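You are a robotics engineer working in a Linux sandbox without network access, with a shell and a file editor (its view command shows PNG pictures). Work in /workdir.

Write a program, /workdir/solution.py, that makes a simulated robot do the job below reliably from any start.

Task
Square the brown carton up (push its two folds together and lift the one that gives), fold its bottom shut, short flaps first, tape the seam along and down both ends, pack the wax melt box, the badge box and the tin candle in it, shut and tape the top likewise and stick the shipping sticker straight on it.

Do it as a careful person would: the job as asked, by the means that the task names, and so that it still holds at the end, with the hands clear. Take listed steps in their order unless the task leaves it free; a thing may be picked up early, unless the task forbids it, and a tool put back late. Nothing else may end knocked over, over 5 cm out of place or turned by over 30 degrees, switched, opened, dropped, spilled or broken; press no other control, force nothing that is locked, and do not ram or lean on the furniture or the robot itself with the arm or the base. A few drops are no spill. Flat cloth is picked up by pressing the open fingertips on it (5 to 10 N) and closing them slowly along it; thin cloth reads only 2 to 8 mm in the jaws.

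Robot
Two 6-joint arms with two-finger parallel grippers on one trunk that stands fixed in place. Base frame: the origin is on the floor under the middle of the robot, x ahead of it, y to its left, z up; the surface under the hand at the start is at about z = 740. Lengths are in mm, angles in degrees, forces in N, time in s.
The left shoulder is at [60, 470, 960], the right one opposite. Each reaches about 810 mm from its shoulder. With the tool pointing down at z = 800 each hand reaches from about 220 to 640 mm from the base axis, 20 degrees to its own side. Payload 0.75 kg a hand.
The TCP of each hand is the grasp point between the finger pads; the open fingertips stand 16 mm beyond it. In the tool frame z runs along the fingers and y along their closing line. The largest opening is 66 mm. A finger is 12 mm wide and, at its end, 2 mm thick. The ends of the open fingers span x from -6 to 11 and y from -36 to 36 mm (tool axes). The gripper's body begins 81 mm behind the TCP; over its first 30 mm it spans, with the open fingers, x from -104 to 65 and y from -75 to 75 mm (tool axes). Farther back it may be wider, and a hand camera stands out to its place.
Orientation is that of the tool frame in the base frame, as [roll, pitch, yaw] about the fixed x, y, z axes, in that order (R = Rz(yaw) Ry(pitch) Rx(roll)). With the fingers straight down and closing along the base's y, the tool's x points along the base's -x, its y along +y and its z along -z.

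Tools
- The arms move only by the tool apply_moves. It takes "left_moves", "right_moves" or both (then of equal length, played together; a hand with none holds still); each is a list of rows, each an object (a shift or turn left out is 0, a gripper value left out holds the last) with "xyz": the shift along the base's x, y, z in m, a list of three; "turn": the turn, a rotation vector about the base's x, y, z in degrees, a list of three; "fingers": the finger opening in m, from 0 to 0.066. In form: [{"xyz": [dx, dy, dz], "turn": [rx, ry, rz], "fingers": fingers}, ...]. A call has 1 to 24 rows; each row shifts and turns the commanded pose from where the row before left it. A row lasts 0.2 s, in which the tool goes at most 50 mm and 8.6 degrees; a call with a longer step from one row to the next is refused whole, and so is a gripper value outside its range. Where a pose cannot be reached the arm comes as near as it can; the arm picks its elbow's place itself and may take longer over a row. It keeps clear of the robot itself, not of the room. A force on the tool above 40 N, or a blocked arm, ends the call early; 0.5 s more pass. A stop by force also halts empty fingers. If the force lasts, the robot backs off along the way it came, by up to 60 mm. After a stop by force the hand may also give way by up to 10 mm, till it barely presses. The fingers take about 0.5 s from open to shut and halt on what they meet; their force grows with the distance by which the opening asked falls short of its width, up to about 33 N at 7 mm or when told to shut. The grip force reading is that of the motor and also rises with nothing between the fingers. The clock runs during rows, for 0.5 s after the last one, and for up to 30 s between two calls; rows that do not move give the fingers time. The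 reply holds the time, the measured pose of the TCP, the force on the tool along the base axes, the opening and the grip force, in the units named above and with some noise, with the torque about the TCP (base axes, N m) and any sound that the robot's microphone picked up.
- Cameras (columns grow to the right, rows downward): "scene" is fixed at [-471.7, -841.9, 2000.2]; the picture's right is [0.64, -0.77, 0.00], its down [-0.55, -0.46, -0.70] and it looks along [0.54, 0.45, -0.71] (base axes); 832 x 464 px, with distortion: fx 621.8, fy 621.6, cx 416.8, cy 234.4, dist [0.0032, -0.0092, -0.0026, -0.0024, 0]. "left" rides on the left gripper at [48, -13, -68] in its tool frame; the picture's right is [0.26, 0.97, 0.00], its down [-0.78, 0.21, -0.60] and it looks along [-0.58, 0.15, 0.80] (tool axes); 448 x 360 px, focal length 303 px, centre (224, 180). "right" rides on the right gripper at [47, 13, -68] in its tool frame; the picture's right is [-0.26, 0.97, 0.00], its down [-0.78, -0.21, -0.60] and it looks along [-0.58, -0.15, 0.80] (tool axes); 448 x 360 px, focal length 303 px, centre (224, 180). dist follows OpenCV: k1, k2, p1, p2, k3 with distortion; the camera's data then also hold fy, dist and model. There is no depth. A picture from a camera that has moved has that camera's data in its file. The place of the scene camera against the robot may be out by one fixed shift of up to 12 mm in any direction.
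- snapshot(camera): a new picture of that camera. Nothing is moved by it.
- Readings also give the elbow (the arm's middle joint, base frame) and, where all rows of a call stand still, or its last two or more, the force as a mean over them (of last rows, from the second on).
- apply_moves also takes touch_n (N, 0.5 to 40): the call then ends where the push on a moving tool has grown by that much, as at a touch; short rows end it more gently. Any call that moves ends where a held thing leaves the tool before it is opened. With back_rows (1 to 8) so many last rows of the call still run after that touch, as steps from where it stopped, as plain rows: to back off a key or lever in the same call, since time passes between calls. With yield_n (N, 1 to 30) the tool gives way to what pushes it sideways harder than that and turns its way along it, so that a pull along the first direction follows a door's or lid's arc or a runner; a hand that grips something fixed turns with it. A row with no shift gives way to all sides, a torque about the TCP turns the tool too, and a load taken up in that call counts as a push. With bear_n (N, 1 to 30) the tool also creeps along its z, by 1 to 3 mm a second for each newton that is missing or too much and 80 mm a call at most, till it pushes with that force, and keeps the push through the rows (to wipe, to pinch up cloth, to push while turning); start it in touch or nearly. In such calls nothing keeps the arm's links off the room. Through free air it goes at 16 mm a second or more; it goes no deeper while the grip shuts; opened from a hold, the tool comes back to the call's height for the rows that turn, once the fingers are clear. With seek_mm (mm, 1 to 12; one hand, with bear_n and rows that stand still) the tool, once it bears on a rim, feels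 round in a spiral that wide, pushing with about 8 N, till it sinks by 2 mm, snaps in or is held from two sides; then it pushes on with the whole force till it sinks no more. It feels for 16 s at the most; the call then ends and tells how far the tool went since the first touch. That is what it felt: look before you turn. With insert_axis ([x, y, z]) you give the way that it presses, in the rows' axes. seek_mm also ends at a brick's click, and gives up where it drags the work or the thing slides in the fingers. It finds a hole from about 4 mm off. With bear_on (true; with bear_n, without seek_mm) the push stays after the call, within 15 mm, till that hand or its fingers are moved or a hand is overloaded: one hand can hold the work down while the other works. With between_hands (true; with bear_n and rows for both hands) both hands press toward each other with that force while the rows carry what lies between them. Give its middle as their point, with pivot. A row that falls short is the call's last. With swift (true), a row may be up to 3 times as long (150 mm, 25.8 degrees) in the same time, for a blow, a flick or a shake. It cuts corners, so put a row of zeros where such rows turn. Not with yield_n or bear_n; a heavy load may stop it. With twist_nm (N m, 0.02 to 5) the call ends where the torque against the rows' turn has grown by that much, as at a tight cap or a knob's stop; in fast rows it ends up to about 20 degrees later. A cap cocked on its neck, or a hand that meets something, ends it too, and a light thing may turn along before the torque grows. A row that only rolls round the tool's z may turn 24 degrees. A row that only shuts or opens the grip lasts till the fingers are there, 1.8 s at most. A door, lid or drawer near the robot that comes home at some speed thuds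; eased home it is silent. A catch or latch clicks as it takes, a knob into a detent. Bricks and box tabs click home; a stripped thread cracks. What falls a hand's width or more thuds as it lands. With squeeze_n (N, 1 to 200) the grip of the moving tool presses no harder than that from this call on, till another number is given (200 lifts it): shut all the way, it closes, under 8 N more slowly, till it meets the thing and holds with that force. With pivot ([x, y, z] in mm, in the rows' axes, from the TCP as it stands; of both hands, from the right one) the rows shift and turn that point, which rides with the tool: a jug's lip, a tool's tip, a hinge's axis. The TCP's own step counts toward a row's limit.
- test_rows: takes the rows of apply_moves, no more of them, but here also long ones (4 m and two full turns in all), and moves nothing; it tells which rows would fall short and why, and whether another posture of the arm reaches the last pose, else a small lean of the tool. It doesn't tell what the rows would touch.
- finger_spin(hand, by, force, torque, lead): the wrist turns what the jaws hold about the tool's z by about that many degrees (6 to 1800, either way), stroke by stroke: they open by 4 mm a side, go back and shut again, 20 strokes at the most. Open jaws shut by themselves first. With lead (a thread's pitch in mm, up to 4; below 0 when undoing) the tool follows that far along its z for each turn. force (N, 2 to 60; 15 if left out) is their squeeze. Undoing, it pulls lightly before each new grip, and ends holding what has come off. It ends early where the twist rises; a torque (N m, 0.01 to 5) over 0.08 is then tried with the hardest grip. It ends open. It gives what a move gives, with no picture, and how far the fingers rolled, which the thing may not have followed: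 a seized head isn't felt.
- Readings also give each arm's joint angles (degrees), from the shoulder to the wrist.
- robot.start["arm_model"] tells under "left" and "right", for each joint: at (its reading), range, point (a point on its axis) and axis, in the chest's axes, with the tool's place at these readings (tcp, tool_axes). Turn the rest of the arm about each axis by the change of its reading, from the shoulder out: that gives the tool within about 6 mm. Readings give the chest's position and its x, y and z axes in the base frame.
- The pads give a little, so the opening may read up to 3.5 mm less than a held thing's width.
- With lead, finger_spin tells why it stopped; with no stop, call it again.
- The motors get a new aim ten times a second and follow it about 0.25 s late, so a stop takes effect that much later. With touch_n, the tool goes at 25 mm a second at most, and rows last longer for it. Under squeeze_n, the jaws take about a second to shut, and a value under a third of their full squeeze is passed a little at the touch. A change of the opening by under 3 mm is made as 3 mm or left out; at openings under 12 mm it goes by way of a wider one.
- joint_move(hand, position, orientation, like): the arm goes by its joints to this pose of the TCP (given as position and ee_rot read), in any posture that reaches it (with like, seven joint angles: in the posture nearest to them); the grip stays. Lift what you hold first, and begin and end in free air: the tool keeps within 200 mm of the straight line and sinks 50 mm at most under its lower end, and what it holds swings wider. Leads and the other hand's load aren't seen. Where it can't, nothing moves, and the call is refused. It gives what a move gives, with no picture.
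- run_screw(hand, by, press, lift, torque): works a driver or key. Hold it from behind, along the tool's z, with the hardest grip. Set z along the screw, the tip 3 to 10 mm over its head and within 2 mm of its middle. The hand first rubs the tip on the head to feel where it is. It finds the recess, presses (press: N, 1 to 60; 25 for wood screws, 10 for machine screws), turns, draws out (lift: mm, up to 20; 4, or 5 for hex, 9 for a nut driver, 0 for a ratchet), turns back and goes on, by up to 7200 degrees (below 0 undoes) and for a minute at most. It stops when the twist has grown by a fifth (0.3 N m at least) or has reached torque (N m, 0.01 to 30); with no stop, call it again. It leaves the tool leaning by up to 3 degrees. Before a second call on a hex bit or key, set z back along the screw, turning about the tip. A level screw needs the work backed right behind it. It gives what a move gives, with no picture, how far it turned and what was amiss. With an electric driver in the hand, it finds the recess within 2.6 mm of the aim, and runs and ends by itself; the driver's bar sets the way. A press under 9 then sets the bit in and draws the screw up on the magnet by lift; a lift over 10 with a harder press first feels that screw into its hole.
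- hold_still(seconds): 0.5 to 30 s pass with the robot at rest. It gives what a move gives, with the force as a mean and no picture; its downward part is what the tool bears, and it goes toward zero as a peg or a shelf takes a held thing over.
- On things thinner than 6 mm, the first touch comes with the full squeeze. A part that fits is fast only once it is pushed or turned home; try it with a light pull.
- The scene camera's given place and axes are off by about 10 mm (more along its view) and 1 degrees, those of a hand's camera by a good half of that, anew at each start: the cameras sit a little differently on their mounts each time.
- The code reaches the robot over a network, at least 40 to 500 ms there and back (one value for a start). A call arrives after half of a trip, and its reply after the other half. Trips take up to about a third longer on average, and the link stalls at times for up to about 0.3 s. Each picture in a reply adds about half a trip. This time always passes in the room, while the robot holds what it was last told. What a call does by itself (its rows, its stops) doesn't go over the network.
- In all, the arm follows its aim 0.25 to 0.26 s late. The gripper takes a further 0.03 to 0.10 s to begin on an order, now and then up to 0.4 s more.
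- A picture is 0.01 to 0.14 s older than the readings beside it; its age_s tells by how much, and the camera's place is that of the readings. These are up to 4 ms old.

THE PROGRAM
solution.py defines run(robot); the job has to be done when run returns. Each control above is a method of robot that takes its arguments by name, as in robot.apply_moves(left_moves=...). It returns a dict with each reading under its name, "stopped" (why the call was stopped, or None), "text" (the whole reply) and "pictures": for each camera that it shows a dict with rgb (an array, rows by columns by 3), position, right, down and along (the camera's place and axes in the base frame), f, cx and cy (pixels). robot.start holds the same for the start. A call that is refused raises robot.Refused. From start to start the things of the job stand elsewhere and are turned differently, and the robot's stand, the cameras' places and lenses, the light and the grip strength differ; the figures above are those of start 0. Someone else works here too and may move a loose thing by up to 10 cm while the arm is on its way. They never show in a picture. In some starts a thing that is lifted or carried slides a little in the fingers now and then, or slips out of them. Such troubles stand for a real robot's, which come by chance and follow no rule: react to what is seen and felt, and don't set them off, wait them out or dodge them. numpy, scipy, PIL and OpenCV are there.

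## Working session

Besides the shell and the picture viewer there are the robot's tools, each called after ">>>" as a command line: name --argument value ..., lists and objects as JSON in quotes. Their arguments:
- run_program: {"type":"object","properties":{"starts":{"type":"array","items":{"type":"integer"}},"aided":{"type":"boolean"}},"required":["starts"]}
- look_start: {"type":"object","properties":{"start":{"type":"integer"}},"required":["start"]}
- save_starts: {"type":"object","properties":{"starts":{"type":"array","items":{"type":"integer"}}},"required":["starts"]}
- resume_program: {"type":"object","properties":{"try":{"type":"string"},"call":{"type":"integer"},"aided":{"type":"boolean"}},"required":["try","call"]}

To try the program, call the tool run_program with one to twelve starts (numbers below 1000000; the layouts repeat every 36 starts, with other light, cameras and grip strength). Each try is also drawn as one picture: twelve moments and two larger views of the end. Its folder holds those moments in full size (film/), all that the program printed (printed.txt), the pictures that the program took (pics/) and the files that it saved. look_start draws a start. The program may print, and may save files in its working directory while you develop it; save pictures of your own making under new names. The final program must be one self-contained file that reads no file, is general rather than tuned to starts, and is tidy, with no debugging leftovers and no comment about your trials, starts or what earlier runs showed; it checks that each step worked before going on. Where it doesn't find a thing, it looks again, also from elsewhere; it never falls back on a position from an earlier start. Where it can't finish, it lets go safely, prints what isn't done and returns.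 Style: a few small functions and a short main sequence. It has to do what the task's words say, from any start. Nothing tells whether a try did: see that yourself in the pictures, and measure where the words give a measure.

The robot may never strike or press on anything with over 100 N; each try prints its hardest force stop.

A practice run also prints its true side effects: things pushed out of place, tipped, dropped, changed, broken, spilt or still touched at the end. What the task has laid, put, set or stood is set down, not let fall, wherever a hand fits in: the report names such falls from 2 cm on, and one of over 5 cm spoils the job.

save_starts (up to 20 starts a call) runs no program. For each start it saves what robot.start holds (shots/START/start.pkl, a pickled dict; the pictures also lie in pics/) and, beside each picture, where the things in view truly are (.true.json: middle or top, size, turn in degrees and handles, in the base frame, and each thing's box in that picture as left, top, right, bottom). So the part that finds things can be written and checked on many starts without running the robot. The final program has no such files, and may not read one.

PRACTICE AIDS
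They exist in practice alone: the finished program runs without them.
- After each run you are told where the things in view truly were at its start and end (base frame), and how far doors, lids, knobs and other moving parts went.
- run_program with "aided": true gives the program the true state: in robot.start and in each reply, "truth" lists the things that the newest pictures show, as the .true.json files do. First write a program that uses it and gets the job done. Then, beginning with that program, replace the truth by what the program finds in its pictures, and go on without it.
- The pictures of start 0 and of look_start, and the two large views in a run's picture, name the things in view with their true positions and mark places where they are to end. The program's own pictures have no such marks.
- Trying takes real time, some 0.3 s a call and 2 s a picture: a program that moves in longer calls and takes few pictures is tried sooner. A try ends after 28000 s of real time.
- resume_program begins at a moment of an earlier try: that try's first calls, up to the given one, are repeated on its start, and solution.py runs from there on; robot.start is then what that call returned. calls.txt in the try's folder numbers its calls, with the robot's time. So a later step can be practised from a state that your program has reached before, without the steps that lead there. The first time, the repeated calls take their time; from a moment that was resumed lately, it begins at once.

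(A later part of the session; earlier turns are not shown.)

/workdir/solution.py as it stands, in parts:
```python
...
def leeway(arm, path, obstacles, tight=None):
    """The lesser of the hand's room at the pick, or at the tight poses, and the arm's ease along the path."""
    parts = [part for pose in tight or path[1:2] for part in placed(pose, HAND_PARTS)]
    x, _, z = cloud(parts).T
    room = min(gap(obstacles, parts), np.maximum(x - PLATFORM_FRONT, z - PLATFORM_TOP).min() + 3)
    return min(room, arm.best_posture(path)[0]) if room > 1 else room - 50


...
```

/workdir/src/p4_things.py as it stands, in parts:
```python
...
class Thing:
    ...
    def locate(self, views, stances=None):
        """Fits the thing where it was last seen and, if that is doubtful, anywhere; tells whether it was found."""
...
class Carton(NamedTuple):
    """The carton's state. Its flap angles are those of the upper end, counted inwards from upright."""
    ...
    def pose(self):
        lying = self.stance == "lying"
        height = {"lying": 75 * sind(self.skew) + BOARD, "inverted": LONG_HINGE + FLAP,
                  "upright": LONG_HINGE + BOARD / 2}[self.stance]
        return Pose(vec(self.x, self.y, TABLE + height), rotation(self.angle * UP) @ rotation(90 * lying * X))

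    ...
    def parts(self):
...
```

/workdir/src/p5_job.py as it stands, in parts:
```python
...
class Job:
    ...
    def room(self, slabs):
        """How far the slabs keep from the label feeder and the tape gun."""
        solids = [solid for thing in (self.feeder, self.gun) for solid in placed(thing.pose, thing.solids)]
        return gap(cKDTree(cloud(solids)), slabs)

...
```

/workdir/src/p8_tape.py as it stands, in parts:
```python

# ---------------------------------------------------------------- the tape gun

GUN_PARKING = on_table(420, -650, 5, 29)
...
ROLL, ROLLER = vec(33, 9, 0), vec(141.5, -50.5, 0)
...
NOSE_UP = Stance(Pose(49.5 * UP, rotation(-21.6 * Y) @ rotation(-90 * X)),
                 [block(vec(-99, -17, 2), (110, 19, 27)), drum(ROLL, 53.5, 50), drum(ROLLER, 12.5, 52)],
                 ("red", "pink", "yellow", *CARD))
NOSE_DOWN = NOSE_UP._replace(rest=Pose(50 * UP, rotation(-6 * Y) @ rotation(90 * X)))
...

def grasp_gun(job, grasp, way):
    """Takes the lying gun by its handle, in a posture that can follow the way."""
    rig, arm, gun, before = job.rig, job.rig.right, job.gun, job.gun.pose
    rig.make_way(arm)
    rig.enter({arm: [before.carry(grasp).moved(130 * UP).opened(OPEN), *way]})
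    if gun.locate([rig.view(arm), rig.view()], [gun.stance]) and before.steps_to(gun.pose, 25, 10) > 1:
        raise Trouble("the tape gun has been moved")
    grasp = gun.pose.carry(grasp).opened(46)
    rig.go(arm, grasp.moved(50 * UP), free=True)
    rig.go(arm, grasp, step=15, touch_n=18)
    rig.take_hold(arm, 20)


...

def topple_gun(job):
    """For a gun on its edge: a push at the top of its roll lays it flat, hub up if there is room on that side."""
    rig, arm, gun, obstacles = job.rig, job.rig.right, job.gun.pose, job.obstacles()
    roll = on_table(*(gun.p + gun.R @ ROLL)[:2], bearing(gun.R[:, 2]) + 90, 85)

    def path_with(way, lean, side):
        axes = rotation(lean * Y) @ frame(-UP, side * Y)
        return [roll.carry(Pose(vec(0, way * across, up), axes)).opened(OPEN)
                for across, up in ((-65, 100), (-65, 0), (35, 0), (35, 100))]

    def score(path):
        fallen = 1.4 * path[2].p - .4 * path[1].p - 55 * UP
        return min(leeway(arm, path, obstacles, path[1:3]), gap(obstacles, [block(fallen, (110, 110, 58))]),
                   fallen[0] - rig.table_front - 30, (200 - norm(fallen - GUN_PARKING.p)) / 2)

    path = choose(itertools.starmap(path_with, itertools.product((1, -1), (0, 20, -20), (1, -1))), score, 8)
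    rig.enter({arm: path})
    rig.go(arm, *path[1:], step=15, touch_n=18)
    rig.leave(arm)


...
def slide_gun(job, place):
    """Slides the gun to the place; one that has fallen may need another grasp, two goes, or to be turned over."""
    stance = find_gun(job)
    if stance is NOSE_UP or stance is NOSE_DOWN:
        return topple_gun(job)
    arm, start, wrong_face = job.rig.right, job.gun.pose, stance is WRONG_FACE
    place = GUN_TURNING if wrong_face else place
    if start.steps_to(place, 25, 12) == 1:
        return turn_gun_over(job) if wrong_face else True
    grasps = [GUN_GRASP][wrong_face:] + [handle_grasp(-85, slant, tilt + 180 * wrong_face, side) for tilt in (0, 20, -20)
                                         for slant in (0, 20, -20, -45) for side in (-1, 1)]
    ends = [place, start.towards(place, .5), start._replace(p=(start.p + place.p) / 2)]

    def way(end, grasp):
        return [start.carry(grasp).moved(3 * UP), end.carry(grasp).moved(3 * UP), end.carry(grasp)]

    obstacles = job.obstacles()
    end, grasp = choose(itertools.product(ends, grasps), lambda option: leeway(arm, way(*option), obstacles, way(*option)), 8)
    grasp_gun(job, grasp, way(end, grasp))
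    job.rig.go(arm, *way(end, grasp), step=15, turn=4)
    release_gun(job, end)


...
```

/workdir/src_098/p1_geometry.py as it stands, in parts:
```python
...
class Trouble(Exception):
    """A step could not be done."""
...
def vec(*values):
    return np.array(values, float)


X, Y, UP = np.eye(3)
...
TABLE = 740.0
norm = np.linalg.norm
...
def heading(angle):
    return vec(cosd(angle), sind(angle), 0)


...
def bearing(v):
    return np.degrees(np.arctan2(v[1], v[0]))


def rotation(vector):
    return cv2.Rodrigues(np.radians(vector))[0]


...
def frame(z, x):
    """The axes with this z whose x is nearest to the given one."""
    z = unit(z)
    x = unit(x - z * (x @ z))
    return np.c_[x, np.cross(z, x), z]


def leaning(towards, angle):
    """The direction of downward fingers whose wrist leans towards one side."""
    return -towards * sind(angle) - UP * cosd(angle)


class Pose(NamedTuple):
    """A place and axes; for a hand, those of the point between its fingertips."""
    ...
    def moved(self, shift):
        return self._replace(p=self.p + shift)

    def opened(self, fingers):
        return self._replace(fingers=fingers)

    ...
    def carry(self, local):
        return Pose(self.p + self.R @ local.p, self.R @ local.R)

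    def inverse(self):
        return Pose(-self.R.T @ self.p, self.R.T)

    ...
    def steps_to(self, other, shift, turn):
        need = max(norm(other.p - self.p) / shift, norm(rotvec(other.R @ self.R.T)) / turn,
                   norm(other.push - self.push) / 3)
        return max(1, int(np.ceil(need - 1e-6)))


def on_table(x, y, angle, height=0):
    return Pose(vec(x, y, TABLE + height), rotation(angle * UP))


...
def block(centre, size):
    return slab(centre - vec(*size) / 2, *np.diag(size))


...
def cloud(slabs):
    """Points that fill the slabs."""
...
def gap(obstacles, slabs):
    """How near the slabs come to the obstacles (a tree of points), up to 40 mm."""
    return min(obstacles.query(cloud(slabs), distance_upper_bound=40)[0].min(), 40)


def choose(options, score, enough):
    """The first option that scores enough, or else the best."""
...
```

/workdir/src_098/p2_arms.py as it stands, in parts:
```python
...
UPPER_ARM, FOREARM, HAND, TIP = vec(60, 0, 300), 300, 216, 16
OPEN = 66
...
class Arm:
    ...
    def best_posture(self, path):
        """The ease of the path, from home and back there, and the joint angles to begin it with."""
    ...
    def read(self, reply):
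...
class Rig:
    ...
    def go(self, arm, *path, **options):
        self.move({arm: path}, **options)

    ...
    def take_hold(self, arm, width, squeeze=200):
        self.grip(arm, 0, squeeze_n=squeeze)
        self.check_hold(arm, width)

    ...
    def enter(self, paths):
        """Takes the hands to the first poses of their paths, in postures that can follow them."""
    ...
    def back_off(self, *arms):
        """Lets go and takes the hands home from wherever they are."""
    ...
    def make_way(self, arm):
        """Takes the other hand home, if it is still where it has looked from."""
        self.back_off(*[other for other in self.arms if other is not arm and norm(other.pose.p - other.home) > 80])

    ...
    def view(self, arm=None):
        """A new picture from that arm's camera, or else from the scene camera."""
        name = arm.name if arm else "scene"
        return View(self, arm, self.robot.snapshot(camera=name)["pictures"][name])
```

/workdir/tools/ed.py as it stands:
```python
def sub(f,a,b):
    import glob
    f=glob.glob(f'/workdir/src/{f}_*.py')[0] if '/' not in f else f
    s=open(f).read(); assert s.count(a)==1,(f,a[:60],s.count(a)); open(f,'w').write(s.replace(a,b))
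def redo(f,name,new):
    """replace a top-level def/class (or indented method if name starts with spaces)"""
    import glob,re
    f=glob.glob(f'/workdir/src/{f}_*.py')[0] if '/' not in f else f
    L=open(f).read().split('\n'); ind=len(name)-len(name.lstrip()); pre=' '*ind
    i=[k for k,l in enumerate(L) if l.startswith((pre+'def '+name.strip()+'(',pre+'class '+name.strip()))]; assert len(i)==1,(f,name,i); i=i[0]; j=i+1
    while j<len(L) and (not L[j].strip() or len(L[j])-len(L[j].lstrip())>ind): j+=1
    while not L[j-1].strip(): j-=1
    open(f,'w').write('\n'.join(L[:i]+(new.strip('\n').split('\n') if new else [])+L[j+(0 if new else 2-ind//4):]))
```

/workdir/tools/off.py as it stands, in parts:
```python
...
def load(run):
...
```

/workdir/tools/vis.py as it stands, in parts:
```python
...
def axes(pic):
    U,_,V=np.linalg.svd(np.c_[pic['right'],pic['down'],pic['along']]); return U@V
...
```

```bash
cd /workdir && for s in 29 31; do echo "-- $s"; sed -n '/==== drop 0/,$p' runs/099_start$s/log.txt | grep -E '====|##' | grep -v look_at | sed 's/  ## //; s/tape gun //; s/\.0//g' | cut -c1-125 | head -22; done; python3 - <<'EOF'
exec(open('/workdir/tools/ed.py').read())
redo('p8','grasp_gun','''
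def grasp_gun(job, grasp, way, width=20):
    """Takes the gun where it rests, in a posture that can follow the way."""
    rig, arm, gun, before = job.rig, job.rig.right, job.gun, job.gun.pose
    rig.make_way(arm)
    rig.enter({arm: [before.carry(grasp).moved(130 * UP).opened(OPEN), *way]})
    if gun.locate([rig.view(arm), rig.view()], [gun.stance]) and before.steps_to(gun.pose, 25, 10) > 1:
        raise Trouble("the tape gun has been moved")
    grasp = gun.pose.carry(grasp).opened(min(width + 26, OPEN))
    rig.go(arm, grasp.moved(50 * UP), free=True)
    rig.go(arm, grasp, step=15, touch_n=18)
    rig.take_hold(arm, width)
''')
redo('p8','topple_gun','''
def tip_gun(job):
    """For a gun on its edge: held by its handle or else its roll, it is tilted till it tips, hub up if there is room."""
    rig, arm, gun, obstacles = job.rig, job.rig.right, job.gun.pose, job.obstacles()
    nose, hub, roll = heading(bearing(gun.R[:, 0])), gun.R[:, 2], gun.p + gun.R @ ROLL
    holds = [(gun.p + gun.R @ vec(-100, -17, 2), 27), (roll + 36 * UP - 10 * nose, 52)]

    def way_with(falling, hold, lean, side):
        (point, width), axes = hold, frame(leaning(nose, lean), side * nose)
        edge = vec(*gun.p[:2], TABLE) + 25 * falling
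        hand = Pose(point + TIP * axes[:, 2] - edge, axes)
        way = [Pose(edge + tilt / 6 * UP, rotation(tilt * np.cross(UP, falling))).carry(hand) for tilt in (0, 25, 50)]
        return way, width, roll + 75 * falling - 25 * UP

    def score(option):
        way, _, fallen = option
        return min(leeway(arm, way, obstacles, way), gap(obstacles, [block(fallen, (110, 110, 58))]),
                   fallen[0] - rig.table_front - 30, (230 - norm(fallen - GUN_PARKING.p)) / 2)

    way, width, _ = choose(itertools.starmap(way_with, itertools.product((-hub, hub), holds, (-20, 0), (1, -1))), score, 8)
    grasp_gun(job, gun.inverse().carry(way[0]), way, width)
    rig.go(arm, *way[1:], step=15, turn=5)
    rig.back_off(arm)
''')
sub('p8','return topple_gun(job)','return tip_gun(job)')
EOF
cat > tools/g3.py <<'EOF'
exec(open('/workdir/tools/off.py').read())
import collections
rig,V,T=load('097_start376'); arm=rig.right; rig.table_front=200
class J: pass
job=J(); job.rig=rig; job.gun=J(); job.obstacles=lambda:cKDTree(cloud(Carton(370,-110,-1,90,90,90,90,90,'upright').parts()))
arm.home=vec(360,-400,1030); R=[]
class Stop(Exception): pass
def grasp_gun(job,grasp,way,width):
    g=job.gun.pose; e=arm.best_posture([way[0].moved(130*UP),*way])[0]
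    hubup=(way[-1].R@way[0].R.T@g.R[:,2])[2]>0
    R.append(('X' if e<0 else ('H' if width<40 else 'R') if hubup else ('h' if width<40 else 'r'))); raise Stop
for st in (NOSE_UP,NOSE_DOWN):
  for y in (-700,-600,-500,-400,-300):
    row=[]
    for x in (300,400,500,580):
        R.clear()
        for a in range(0,360,45):
            job.gun.pose=on_table(x,y,a).carry(st.rest)
            try: tip_gun(job)
            except Stop: pass
        row.append(''.join(R))
    print(y,*row)
  print()
EOF
python3 tools/g3.py
```

```text
-- 29
==== drop 0 at 11 call 74
[87] find_gun 401.8 -498.5 132.1 5.9 3.3 | true ([402, -498, 789], 132, 90)
[101] find_gun 374.6 -520.8 168.9 7 4.5 | true ([376, -518, 789], 168, 90)
[118] find_gun 364.6 -560.9 -160 7 4.7 | true ([366, -558, 789], -160, 90)
[135] find_gun 389.9 -620.5 -147.6 7.2 4.8 | true ([392, -616, 789], -148, 90)
[149] grasp_gun 340.7 -504.2 -166.8 8.7 | true ([337, -502, 769], -166, 0)
==== recovered in 86 calls, real 509
[164] grasp_gun 423.5 -659.7 2.6 8.9 | true ([427, -656, 769], 3, 0)
==== drop 1 at 10 call 177
[193] find_gun 383.8 -558.7 134.9 6.5 3.9 | true ([384, -557, 789], 135, 90)
[210] find_gun 430.9 -508.9 135 6.7 3.5 | true ([431, -507, 789], 135, 90)
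[227] find_gun 390.3 -554.9 148.4 3.6 8.1 | true ([391, -555, 789], 148, 90)
[244] find_gun 427 -499.1 149.1 6.6 3.4 | true ([427, -497, 789], 149, 90)
[258] find_gun 408.1 -528.7 -175.1 6.4 4.4 | true ([409, -526, 789], -175, 90)
[275] find_gun 416.6 -590.9 -162.4 6.5 3.9 | true ([418, -588, 789], -162, 90)
[289] grasp_gun 392.3 -463.8 174.4 8.7 | true ([389, -461, 769], 175, 0)
==== recovered in 123 calls, real 935
[304] grasp_gun 421.1 -645.3 6.7 9 | true ([424, -642, 769], 7, 0)
==== drop 2 at 12 call 314
[327] find_gun 460.1 -380.1 169.1 6.4 3.4 | true ([461, -378, 789], 169, 90)
[341] find_gun 452.1 -413.9 -155 6.5 3.5 | true ([453, -411, 789], -155, 90)
[358] find_gun 481.1 -471.6 -142.3 6.4 3.7 | true ([482, -468, 789], -142, 90)
-- 31
==== drop 0 at 9 call 74
[84] grasp_gun 444.5 -541.1 -76 9.3 | true ([439, -542, 769], -77, 0)
[98] grasp_gun 434.3 -594.8 -74.9 9.4 | true ([427, -595, 769], -76, 0)
==== recovered in 34 calls, real 320
[112] grasp_gun 421.7 -646.3 5.2 9 | true ([417, -646, 769], 5, 0)
==== drop 1 at 12 call 122
[138] find_gun NOT FOUND 2 1.6 | true ([396, -397, 798], 138, 91)
TROUBLE the has fallen and cannot be made out
[157] find NOT FOUND 2.8 2.7 | true ([396, -397, 798], 138, 91)
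[166] find NOT FOUND 3.2 3.4 | true ([396, -397, 798], 138, 91)
[175] find NOT FOUND 2.4 2.4 | true ([396, -397, 798], 138, 91)
TROUBLE the is nowhere to be seen
[194] find NOT FOUND 2.6 2.3 | true ([396, -397, 798], 138, 91)
[203] find NOT FOUND 2.7 3.1 | true ([396, -397, 798], 138, 91)
[212] find NOT FOUND 2.4 2.5 | true ([396, -397, 798], 138, 91)
TROUBLE the is nowhere to be seen
[231] find NOT FOUND 2.7 2.2 | true ([396, -397, 798], 138, 91)
[240] find NOT FOUND 2.8 3.2 | true ([396, -397, 798], 138, 91)
[249] find NOT FOUND 2.4 2.4 | true ([396, -397, 798], 138, 91)
TROUBLE the is nowhere to be seen
[268] find NOT FOUND 2.9 2.3 | true ([396, -397, 798], 138, 91)
[277] find NOT FOUND 2.9 3 | true ([396, -397, 798], 138, 91)
-700 RRHHHhhr HrhHHHHH HrhrHHHH hXXrRXHH
-600 RRHHHhhr HHRHHHHH HrhhHHHH HrrrRRHH
-500 RRHhhhhr HHHhhHHR HHhhrHHH HXhrrRHH
-400 RRHhhhhr HHHhhhhR HHhhhrHR HHhhrXHH
-300 XRHhhXrR HHHhhrXH XHhhhrRH HHhXXXRH

-700 RrhhHHHR HRHHRhHH HRHRhhhH HXXRrXhh
-600 RrhhHHHR HRHHHHHH HRHHRhhH hRRRXrhh
-500 rrhHHHHR hhHHHHHH hhHHRhhh hXHRRrhh
-400 rrhHHHHR hhhHHHHr hhHHHRhr hhHHRXhh
-300 rrhHHRRX hhhHHRXX XhHHHRrX hhHXXXXh
```

```bash
cd /workdir && ls && ls src tools && wc -l src/*.py && diff -rq src src_098
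```

```text
pics
runs
shots
solution.py
solution_098.py
src
src_090
src_092
src_094
src_096
src_097
src_098
src_098pre
start0
tools
view
src:
p1_geometry.py
p2_arms.py
p3_vision.py
p4_things.py
p5_job.py
p6_goods.py
p7_carton.py
p8_tape.py
p8b_label.py
p9_main.py

tools:
base.py
base_old.py
bd
cal1.py
cal2.py
colstat.py
crop.py
dev.py
dry
e1.py
e10.py
e11.py
e12.py
e13.py
e14.py
e15.py
e16.py
e17.py
e18.py
e19.py
e2.py
e20.py
e21.py
e22.py
e23.py
e24.py
e25.py
e26.py
e27.py
e28.py
e29.py
e3.py
e30.py
e31.py
e32.py
e33.py
e34.py
e35.py
e36.py
e37.py
e38.py
e39.py
e4.py
e40.py
e41.py
e42.py
e43.py
e44.py
e45.py
e46.py
e47.py
e48.py
e49.py
e5.py
e50.py
e51.py
e52.py
e53.py
e54.py
e55.py
e6.py
e7.py
e8.py
e9.py
ed.py
edges.json
edges.py
fric.py
fric2.py
g1.py
g2.py
g3.py
holds.py
kfit.py
layouts.py
lg
mc
mk
mk_h.py
mock.py
mock_extra.py
mock_far.py
mockall
o2.py
off.py
ortho.py
pics.py
proof.py
reg.py
rips.py
rl
sheet.py
show.py
sq.py
sq2.py
sqs.py
st
tl
tp.py
vis.py
why.py
x1.py
x10.py
x11.py
x12.py
x13.py
x14.py
x2.py
x3.py
x4.py
x5.py
x6.py
x7.py
x8.py
x9.py
xt.py
  161 src/p1_geometry.py
  302 src/p2_arms.py
  123 src/p3_vision.py
  302 src/p4_things.py
  163 src/p5_job.py
  132 src/p6_goods.py
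  273 src/p7_carton.py
  360 src/p8_tape.py
  158 src/p8b_label.py
   39 src/p9_main.py
 2013 total
Files src/p4_things.py and src_098/p4_things.py differ
Files src/p5_job.py and src_098/p5_job.py differ
Files src/p6_goods.py and src_098/p6_goods.py differ
Files src/p8_tape.py and src_098/p8_tape.py differ
```

```bash
cd /workdir && cat src/p8_tape.py
```

```text
# ---------------------------------------------------------------- the tape gun

GUN_PARKING = on_table(420, -650, 5, 29)
GUN_TURNING = GUN_PARKING.carry(Pose(-40 * X, rotation(180 * Y)))
GUN_GRASP = Pose(vec(-53, -17, -20), frame(leaning(X, 13), -X))
GUN_HANDLE, GUN_HUB = block(vec(-90, -17, 2), (128, 19, 27)), drum(vec(37, 10, 25), 35.5, 2)
ROLL, ROLLER = vec(33, 9, 0), vec(141.5, -50.5, 0)
GUN_OUTLINE = np.vstack([drum(ROLLER - UP, 12.5, 56), drum(ROLL - UP, 53.5, 56),
                         [(-45, -32, -29), (-45, 22, -29), (-152, -17, -15)]])
WRONG_FACE = Stance(Pose(29 * UP, rotation(180 * X)),
                    [block(vec(-99, -17, 7), (106, 19, 27)), GUN_HUB[GUN_HUB[:, 1] > 26] - vec(4, 1, 46)], ("red", "pink"))
NOSE_UP = Stance(Pose(49.5 * UP, rotation(-21.6 * Y) @ rotation(-90 * X)),
                 [block(vec(-99, -17, 2), (110, 19, 27)), drum(ROLL, 53.5, 50), drum(ROLLER, 12.5, 52)],
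                 ("red", "pink", "yellow", *CARD))
NOSE_DOWN = NOSE_UP._replace(rest=Pose(50 * UP, rotation(-6 * Y) @ rotation(90 * X)))
SWIVEL = 6
# The fingers' place along the parked gun, their height, and the hand's lean towards its handle.
TURNING_OVER = [(70, 0, 0), (35, 120, -8), (-10, 280, -25), (-25, 280, 45),
                (-45, 190, 40), (-85, 100, 28), (-110, 0, 13)]
# The roller's height over the top, and the gun's pitch.
UP_THE_FAR_END = [(-46, 83), (-39, 82), (-32, 81), (-25, 79), (-18, 78), (-12, 77), (-7, 76)]
DOWN_THE_NEAR_END = (-18, -23, -28, -33, -38, -43)
# The roller's place along the seam and over the top, the gun's pitch, the push forwards and upwards, and the twist.
ONTO_THE_TOP = [(122, -7, 76, -3), (120.5, 0, 74, -3), (120.5, 7, 72, -3, -1), (114, 15, 68, -1.5, -.5)]
ALONG_THE_SEAM = [(96, 15, 66), (93, 13, 66, 0, -7), (85, 13, 66, 0, -11), (74, 12, 66, 0, -11, -2),
                  (62, 12, 65, 0, -11, -4), (40, 12, 60, 0, -11, -6), (10, 12, 54, 0, -10, -8),
                  (-20, 12, 48, 0, -9, -9), (-50, 12, 42, 0, -8, -10), (-80, 12, 38, 0, -7, -10)]
OFF_THE_TOP = [(-94, 12, 35, 0, -7, -10), (-104, 12, 33, 0, -7, -10), (-108, 14, 32, 0, -2), (-118, 14, 28),
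               (-128, 6, 24), (-128, -8, 22)]


def grasp_gun(job, grasp, way, width=20):
    """Takes the gun where it rests, in a posture that can follow the way."""
    rig, arm, gun, before = job.rig, job.rig.right, job.gun, job.gun.pose
    rig.make_way(arm)
    rig.enter({arm: [before.carry(grasp).moved(130 * UP).opened(OPEN), *way]})
    if gun.locate([rig.view(arm), rig.view()], [gun.stance]) and before.steps_to(gun.pose, 25, 10) > 1:
        raise Trouble("the tape gun has been moved")
    grasp = gun.pose.carry(grasp).opened(min(width + 26, OPEN))
    rig.go(arm, grasp.moved(50 * UP), free=True)
    rig.go(arm, grasp, step=15, touch_n=18)
    rig.take_hold(arm, width)


def release_gun(job, place):
    rig, arm = job.rig, job.rig.right
    rig.grip(arm, 46)
    rig.go(arm, arm.goal.moved(110 * UP))
    rig.leave(arm)
    job.gun.pose = place


def handle_grasp(along, slant, tilt=0, side=-1):
    axes = rotation(tilt * X) @ frame(leaning(X, slant), side * X)
    return Pose(vec(along, -17, 0) + TIP * axes[:, 2], axes)


def find_gun(job):
    """Tells how the gun rests; one that has fallen is looked at from three sides for that."""
    rig, gun = job.rig, job.gun
    job.find(gun)
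    if gun.stance is not gun.stances[0]:
        place, inward = gun.pose.p, bearing(rig.right.shoulder - gun.pose.p)
        around = [place + 190 * heading(inward + turn) for turn in (-70, 0, 70)]
        eyes = [vec(max(x, 270), y, 1120) for x, y, _ in around]
        if not gun.locate([view for eye in eyes for view in look(rig, rig.right, eye, place)] + [rig.view()]):
            raise Trouble("the tape gun has fallen and cannot be made out")
    return gun.stance


def tip_gun(job):
    """For a gun on its edge: held by its handle or else its roll, it is tilted till it tips, hub up if there is room."""
    rig, arm, gun, obstacles = job.rig, job.rig.right, job.gun.pose, job.obstacles()
    nose, hub, roll = heading(bearing(gun.R[:, 0])), gun.R[:, 2], gun.p + gun.R @ ROLL
    holds = [(gun.p + gun.R @ vec(-100, -17, 2), 27), (roll + 36 * UP - 10 * nose, 52)]

    def way_with(falling, hold, lean, side):
        (point, width), axes = hold, frame(leaning(nose, lean), side * nose)
        edge = vec(*gun.p[:2], TABLE) + 25 * falling
        hand = Pose(point + TIP * axes[:, 2] - edge, axes)
        way = [Pose(edge + tilt / 6 * UP, rotation(tilt * np.cross(UP, falling))).carry(hand) for tilt in (0, 25, 50)]
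        return way, width, roll + 75 * falling - 25 * UP

    def score(option):
        way, _, fallen = option
        return min(leeway(arm, way, obstacles, way), gap(obstacles, [block(fallen, (110, 110, 58))]),
                   fallen[0] - rig.table_front - 30, (230 - norm(fallen - GUN_PARKING.p)) / 2)

    way, width, _ = choose(itertools.starmap(way_with, itertools.product((-hub, hub), holds, (-20, 0), (1, -1))), score, 8)
    grasp_gun(job, gun.inverse().carry(way[0]), way, width)
    rig.go(arm, *way[1:], step=15, turn=5)
    rig.back_off(arm)


def turn_gun_over(job):
    """For a gun on its wrong face: lifted by its handle's end, it swivels to hang, and is swung over and laid down."""
    rig, arm = job.rig, job.rig.right
    path = arm.easiest([GUN_PARKING.carry(handle_grasp(along, -lean, 0, side)).moved(height * UP)
                        for along, height, lean in TURNING_OVER] for side in (1, -1))
    grasp_gun(job, GUN_TURNING.inverse().carry(path[0]), path)
    rig.go(arm, *path[1:], step=20, turn=6)
    release_gun(job, GUN_PARKING)


def slide_gun(job, place):
    """Slides the gun to the place; one that has fallen may need another grasp, two goes, or to be turned over."""
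    stance = find_gun(job)
    if stance is NOSE_UP or stance is NOSE_DOWN:
        return tip_gun(job)
    arm, start, wrong_face = job.rig.right, job.gun.pose, stance is WRONG_FACE
    place = GUN_TURNING if wrong_face else place
    if start.steps_to(place, 25, 12) == 1:
        return turn_gun_over(job) if wrong_face else True
    grasps = [GUN_GRASP][wrong_face:] + [handle_grasp(-85, slant, tilt + 180 * wrong_face, side) for tilt in (0, 20, -20)
                                         for slant in (0, 20, -20, -45) for side in (-1, 1)]
    ends = [place, start.towards(place, .5), start._replace(p=(start.p + place.p) / 2)]

    def way(end, grasp):
        return [start.carry(grasp).moved(3 * UP), end.carry(grasp).moved(3 * UP), end.carry(grasp)]

    obstacles = job.obstacles()
    end, grasp = choose(itertools.product(ends, grasps), lambda option: leeway(arm, way(*option), obstacles, way(*option)), 8)
    grasp_gun(job, grasp, way(end, grasp))
    job.rig.go(arm, *way(end, grasp), step=15, turn=4)
    release_gun(job, end)


def upright_gun(roller, u, pitch):
    axes = frame(np.cross(u, UP), slope(u, -pitch))
    return Pose(roller - axes @ ROLLER, axes)


def raising(lying):
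    """The gun's way to upright. Its nose stays on the table, since carried level it would swivel in the fingers."""
    hand, way = lying.carry(GUN_GRASP).p, []
    for part in np.linspace(0, 1, 11):
        axes = lying.towards(upright_gun(ZERO, heading(-55), 80), part).R
        x, y, _ = hand + part * vec(76, 124, 0) - axes @ GUN_GRASP.p
        lift = np.interp(part, (0, .25, .6, 1), (0, 2, 2, 32))
        way.append(Pose(vec(x, y, TABLE + lift - (GUN_OUTLINE @ axes[2]).min()), axes))
    return way


def bear_gun(arm, hold):
    arm.tool, arm.centre, arm.weight = *placed(hold.inverse(), [ROLLER, vec(26, 0, 0)]), 4


def slipped(slide, swivel, twist=0):
    """The hand's pose on the gun, which always swivels a little under its weight."""
    return Pose(GUN_GRASP.p - slide * X, rotation(twist * UP) @ rotation(-swivel * Y) @ GUN_GRASP.R)


def see_hold(job):
    """Measures how the gun sits in the fingers, and makes sure that the carton has stayed."""
    rig, hand = job.rig, job.rig.right.pose
    views = look(rig, rig.left, job.carton.at(-70, 110, 240), hand.p) + [rig.view()]
    (slide, swivel, *_), quality = fit(lambda n: placed(hand.moved(n[2:]).carry(slipped(*n[:2]).inverse()), [GUN_HANDLE]),
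                                       (0, SWIVEL, 0, 0, 0), (8, 4, 3, 3, .5), views, job.gun.colours)
    job.check_carton(views[-1:])
    if quality < .55 or abs(slide) > 18 or abs(swivel - SWIVEL) > 10:
        raise Trouble("the tape gun has slipped in the fingers")
    return slide, swivel


def holding_path(carton, side, lean):
    """The left hand first holds both long flaps down, then, out of the gun's way, only the carton."""
    back = heading(carton.angle + side)
    across = Pose(carton.at(-40, 0, 4), frame(leaning(back, lean), back))
    aside = Pose(carton.at(-10, 58, 4), frame(leaning(carton.w, 50), -carton.w))
    return [across.moved(110 * UP + 70 * carton.w).opened(OPEN), across.moved(62 * UP),
            across.pushing(-8 * UP), across.pushing(-16 * UP),
            across, across.moved(30 * UP + 10 * carton.w), across.moved(40 * UP + 130 * carton.w), aside.moved(40 * UP),
            aside.pushing(-8 * UP), aside.pushing(-15 * UP)]


def lowest_pitch(roller_height):
    """A low pitch keeps the blade off the near end and the twist on the grip small; the robot's platform limits it."""
    return 20 + .37 * max(0, 835 - roller_height)


class Roller:
    """The roller of the gun in the right hand. Tape that sticks under it is heard ripping off the roll.

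    The handle gives way in the fingers under a few newtons, so the roller is pressed on by twisting the hand on it.
    """

    def __init__(self, job, slide, swivel):
        self.rig, self.arm, self.carton = job.rig, job.rig.right, job.carton
        self.slide, self.swivel, self.side, self.trim = slide, swivel, -4, 0

    def place(self, twist):
        gun = self.arm.pose.carry(slipped(self.slide, self.swivel, twist).inverse())
        return (gun.p + gun.R @ ROLLER - self.carton.at(0, 0, 0)) @ self.carton.pose.R

    def roll(self, along, height, pitch, forward=0, upward=0, twist=0):
        """Takes the roller there, with the gun in line with the seam as far as the wrist allows."""
        arm, carton, hold = self.arm, self.carton, slipped(self.slide, self.swivel, twist)
        point = carton.at(along, self.side + self.trim, height)
        poses = (upright_gun(point, heading(carton.angle + yaw), pitch).carry(hold) for yaw in range(15))
        pose = choose(poses, lambda pose: arm.follow([pose], arm.q)[0], 5)
        bear_gun(arm, hold)
        self.rig.go(arm, pose.pushing(forward * carton.u + upward * UP), step=5, turn=3)
        self.trim = np.clip(self.trim + .6 * (self.side - self.place(twist)[1]), -12, 12)

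    def roll_over_end(self, inward, steps):
        """Twists till the tape sticks, and rolls on; again to either side, if too little sticks. Gives the last step.

        The fingers' opening shows how much of the twist the grip has taken, and so where the roller meets the wall.
        At the near end the rest of it would lift the roller, so the hand goes lower by as much.
        """
        rig, arm, near, wall, rips = self.rig, self.arm, inward > 0, 124, 0
        untwisted = min(arm.opening, 21.7)
        for self.side, lower in zip(self.side + vec(0, -8, 8), near * vec(0, 8, 14)):
            way = np.array(steps[:1] * 5 + steps) + lower * vec(-1, .35)
            self.roll(-inward * (max(wall, 124) + 5), *way[0])
            rig.heard, twist, push, climb, taken = "", 0, 2.5, 0, [0, 2]
            for k, (height, pitch) in enumerate(way):
                if 2 <= k < 6 and "rip" in rig.heard:
                    continue
                more = 3 if k < 6 else 1.2
                twist += more
                climb = np.clip(climb + 3 * near * max(0, more - (taken[-1] - taken[-2])), 0, 45 if near else 21)
                step = -inward * wall, height - climb, pitch + climb / 3, inward * push, 0, inward * twist
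                self.roll(*step)
                taken.append(2 + 3.3 * (arm.opening - untwisted))
                along, _, up = self.place(inward * taken[-1])
                if near and along > -100:
                    break
                wall = np.clip(.4 * wall - .6 * inward * along, 112, 138)
                climb += .8 * (up - height)
                push = np.clip(push + .2 * inward * arm.lag @ self.carton.u, 2, 8)
            self.slide, self.swivel = self.slide + twist / 4, self.swivel + twist / 10  # the gun creeps in the fingers
            rips += rig.heard.count("rip")
            if rips > 1:
                break
        if not rips and not near:
            raise Trouble("the tape did not stick to the far end")
        return step

    def roll_over_top(self, start, *steps):
        """Rolls on from the start; where nothing sticks, the roller is off the seam, and tries again to either side."""
        for again, self.side in enumerate(self.side + vec(0, -8, 8)):
            self.rig.heard = ""
            for step in [(start[0], 17, start[2]), start] * bool(again) + list(steps):
                self.roll(*step)
            if "rip" in self.rig.heard:
                return
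        raise Trouble("the tape did not stick to the top")

    def cut(self, along, height, pitch, *pressing):
        self.rig.heard = ""
        for tilted in np.arange(max(pitch, 32) + 6, 70, 6):
            if "snap" not in self.rig.heard:
                self.roll(along, height, tilted, *pressing)


def run_gun(job, roller):
    """Rolls the tape up the far end, along the seam and down the near end, and tilts the gun there till it cuts."""
    rig, left, carton = job.rig, job.rig.left, job.carton
    holding = left.easiest(holding_path(carton, side, lean) for side in (150, 135, 120) for lean in (40, 45, 50))
    rig.enter({left: holding})
    rig.go(left, holding[1], free=True)
    rig.go(left, *holding[2:4], step=8)
    roller.roll(136, *UP_THE_FAR_END[0])
    roller.roll_over_end(-1, UP_THE_FAR_END)
    for step in ONTO_THE_TOP + ALONG_THE_SEAM[:1]:
        roller.roll(*step)
    roller.roll_over_top(*ALONG_THE_SEAM[:5])
    rig.go(left, *holding[4:8], step=25)
    rig.go(left, *holding[8:], step=8)
    for first, last in ((4, 6), (6, 7), (7, 8), (8, 9)):
        roller.roll_over_top(*ALONG_THE_SEAM[first:last + 1])
    for step in OFF_THE_TOP:
        roller.roll(*step)
    near_end = [(height, lowest_pitch(carton.at(0, 0, height)[2])) for height in DOWN_THE_NEAR_END]
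    roller.cut(*roller.roll_over_end(1, near_end))


def lay_gun_down(job, way, hold):
    """From anywhere on the carton, over flaps that may have sprung up, and back along the way that it was raised."""
    rig, (left, right), carton = job.rig, job.rig.arms, job.carton
    roller = right.pose.p + right.pose.R @ right.tool
    along, across, height = (roller - carton.at(0, 0, 0)) @ carton.pose.R
    if right.opening > 12 and abs(across) < 60:
        off = right.pose.moved(20 * unit(roller - carton.pose.p))
        rig.strive(right, off, step=15)
        if along < 112:
            way = way[:-1] + [upright_gun(carton.at(10, -170, 85), heading(carton.angle - 15), 65)]
            rig.strive(right, off.moved((85 - height) * UP), way[-1].carry(hold), step=20, turn=5)
    rig.back_off(left)
    rig.retrace(right, [pose.carry(hold) for pose in way])
    right.drop_load()
    release_gun(job, way[0])


def shows_tape(views, points, across, normal, enough):
    """Whether each of the points of a face is redder, in some view of that face, than the card beside it."""
    def contrast(view):
        redness = layer(view, "redness")
        bands = [np.mean([sample(redness, view.project(points + (middle + off) * across), np.nan) for off in range(-5, 6)], axis=0)
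                 for middle in (-10, 10, -46, 46)]
        return np.nan_to_num(np.minimum(*bands[:2]) - np.maximum(*bands[2:]))

    seen = [contrast(view) for view in views if unit(view.camera.p - points[0]) @ normal > .25]
    return np.max([np.zeros(len(points)), *seen], axis=0) > enough


def seam_is_taped(job, carton):
    return shows_tape(job.views, np.array([carton.at(along, 0, 0) for along in range(-91, 92, 14)]), carton.w, UP, .12)


def end_is_taped(job, arm, side, eye):
    carton = job.carton
    points = np.array([carton.at(side * (HALF_LENGTH + 2), 0, -down) for down in (16, 26, 36)])
    views = job.views + look(job.rig, arm, carton.at(*eye), points[1])
    return shows_tape(views, points, carton.w, side * carton.u, .04).all()


def is_taped(job):
    """Whether the pictures show tape all along the seam and down both ends."""
    left, right = job.rig.arms
    if not seam_is_taped(job, job.carton).all():
        return False
    job.carton = job.carton._replace(left=90, right=90)
    return end_is_taped(job, left, -1, (-225, 70, 160)) and end_is_taped(job, right, 1, (205, -80, 165))


def is_in_sealing_place(job, distance, turn):
    """Tells whether the carton stands where it can be sealed; if not, it is taken there."""
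    carton = job.carton
    if any(carton.is_at(place, distance, turn) for place in SEALING_PLACES):
        return True
    if carton.right < 80:
        drag(job, SEALING_PLACES)
    else:
        clasp(job, job.clear_place(SEALING_PLACES, lambda place: carton.put(place).parts()))


def tape(job):
    rig, arm, carton = job.rig, job.rig.right, job.see_carton()
    if is_taped(job):
        return True
    if not is_in_sealing_place(job, 18, 5):
        return False
    job.repeat(slide_gun, GUN_PARKING, tries=9)
    grasp_gun(job, GUN_GRASP, [pose.carry(GUN_GRASP) for pose in raising(job.gun.pose)[:2]])
    way = raising(job.gun.pose) + [upright_gun(carton.at(150, -170, -20), heading(carton.angle - 25), 83)]
    ready = upright_gun(carton.at(140, 0, -20), carton.u, 83)
    fresh, hold = slipped(0, SWIVEL), slipped(80, SWIVEL)  # till it is seen, it may have slid to the handle's end
    bear_gun(arm, fresh)
    try:
        rig.go(arm, *[pose.carry(fresh) for pose in [*way[1:], ready]], step=20, turn=5, free=True)
        roller = Roller(job, *see_hold(job))
        hold = slipped(roller.slide + 8, roller.swivel)
        job.expect(carton._replace(left=90, right=90, near=90, far=90))
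        run_gun(job, roller)
    finally:
        lay_gun_down(job, way, hold)
```

```bash
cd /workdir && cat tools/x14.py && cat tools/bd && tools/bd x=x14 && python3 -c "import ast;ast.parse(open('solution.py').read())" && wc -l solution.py
```

```text
def run(robot):
    job=begin(robot); rig=job.rig; arm=rig.right; t0=time.time()
    job.repeat(find_everything,tries=1); save(job,'clear_the_bench')
    rng=np.random.default_rng(int(abs(job.gun.pose.p[0]*7)))
    job.repeat(slide_gun,GUN_PARKING,tries=9)
    for k in range(4):
        if time.time()-t0>1150: break
        c=Carton(*SEALING_PLACES[0],stance='inverted' if k%2 else 'upright')
        grasp_gun(job,GUN_GRASP,[p.carry(GUN_GRASP) for p in raising(job.gun.pose)[:2]])
        way=raising(job.gun.pose); way.append(way[-1].towards(upright_gun(c.at(150,-170,-20),heading(-25),83),rng.uniform(.2,.7)))
        n=int(rng.integers(7,13)); fresh=slipped(0,SWIVEL); bear_gun(arm,fresh)
        rig.go(arm,*[p.carry(fresh) for p in way[1:n]],step=20,turn=5,free=True)
        rig.grip(arm,int(rng.choice([26,32,45]))); arm.drop_load(); rig.wait(1); rig.back_off(arm); job.gun.pose=way[0]
        c0=CALLS[0]; log(f'==== drop {k} at {n} call {c0}')
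        try: job.repeat(slide_gun,GUN_PARKING,tries=9); log(f'==== recovered in {CALLS[0]-c0} calls, real {time.time()-t0:.0f}')
        except Trouble as e: log('==== FAILED',e); break
#!/usr/bin/env python3
# bd [last=STEP] [from=RUN:STEP[:ASSTEP]] [x=file]
import sys,glob,pickle
o=dict(a.split('=') for a in sys.argv[1:]); st=first=None
if 'from' in o:
    r,first,*as_=o['from'].split(':'); d=sorted(glob.glob(f'/workdir/runs/{r}*'))[0]; st=pickle.load(open(d+'/states.pkl','rb'))[first]; first=(as_ or [first])[0]; print('resume',d.split('/')[-1],'call',st[0])
s=''.join(open(f).read() for f in sorted(glob.glob('/workdir/src/p*.py')))
s+=f"\nSTATE={st!r}\nFIRST={first!r}\nLAST={o.get('last')!r}\nLATER={o.get('later')}\n"+open('/workdir/tools/dev.py').read()
if 'x' in o: s+=open(f"/workdir/tools/{o['x']}.py").read()
compile(s,'solution.py','exec'); open('/workdir/solution.py','w').write(s)
2212 solution.py
```

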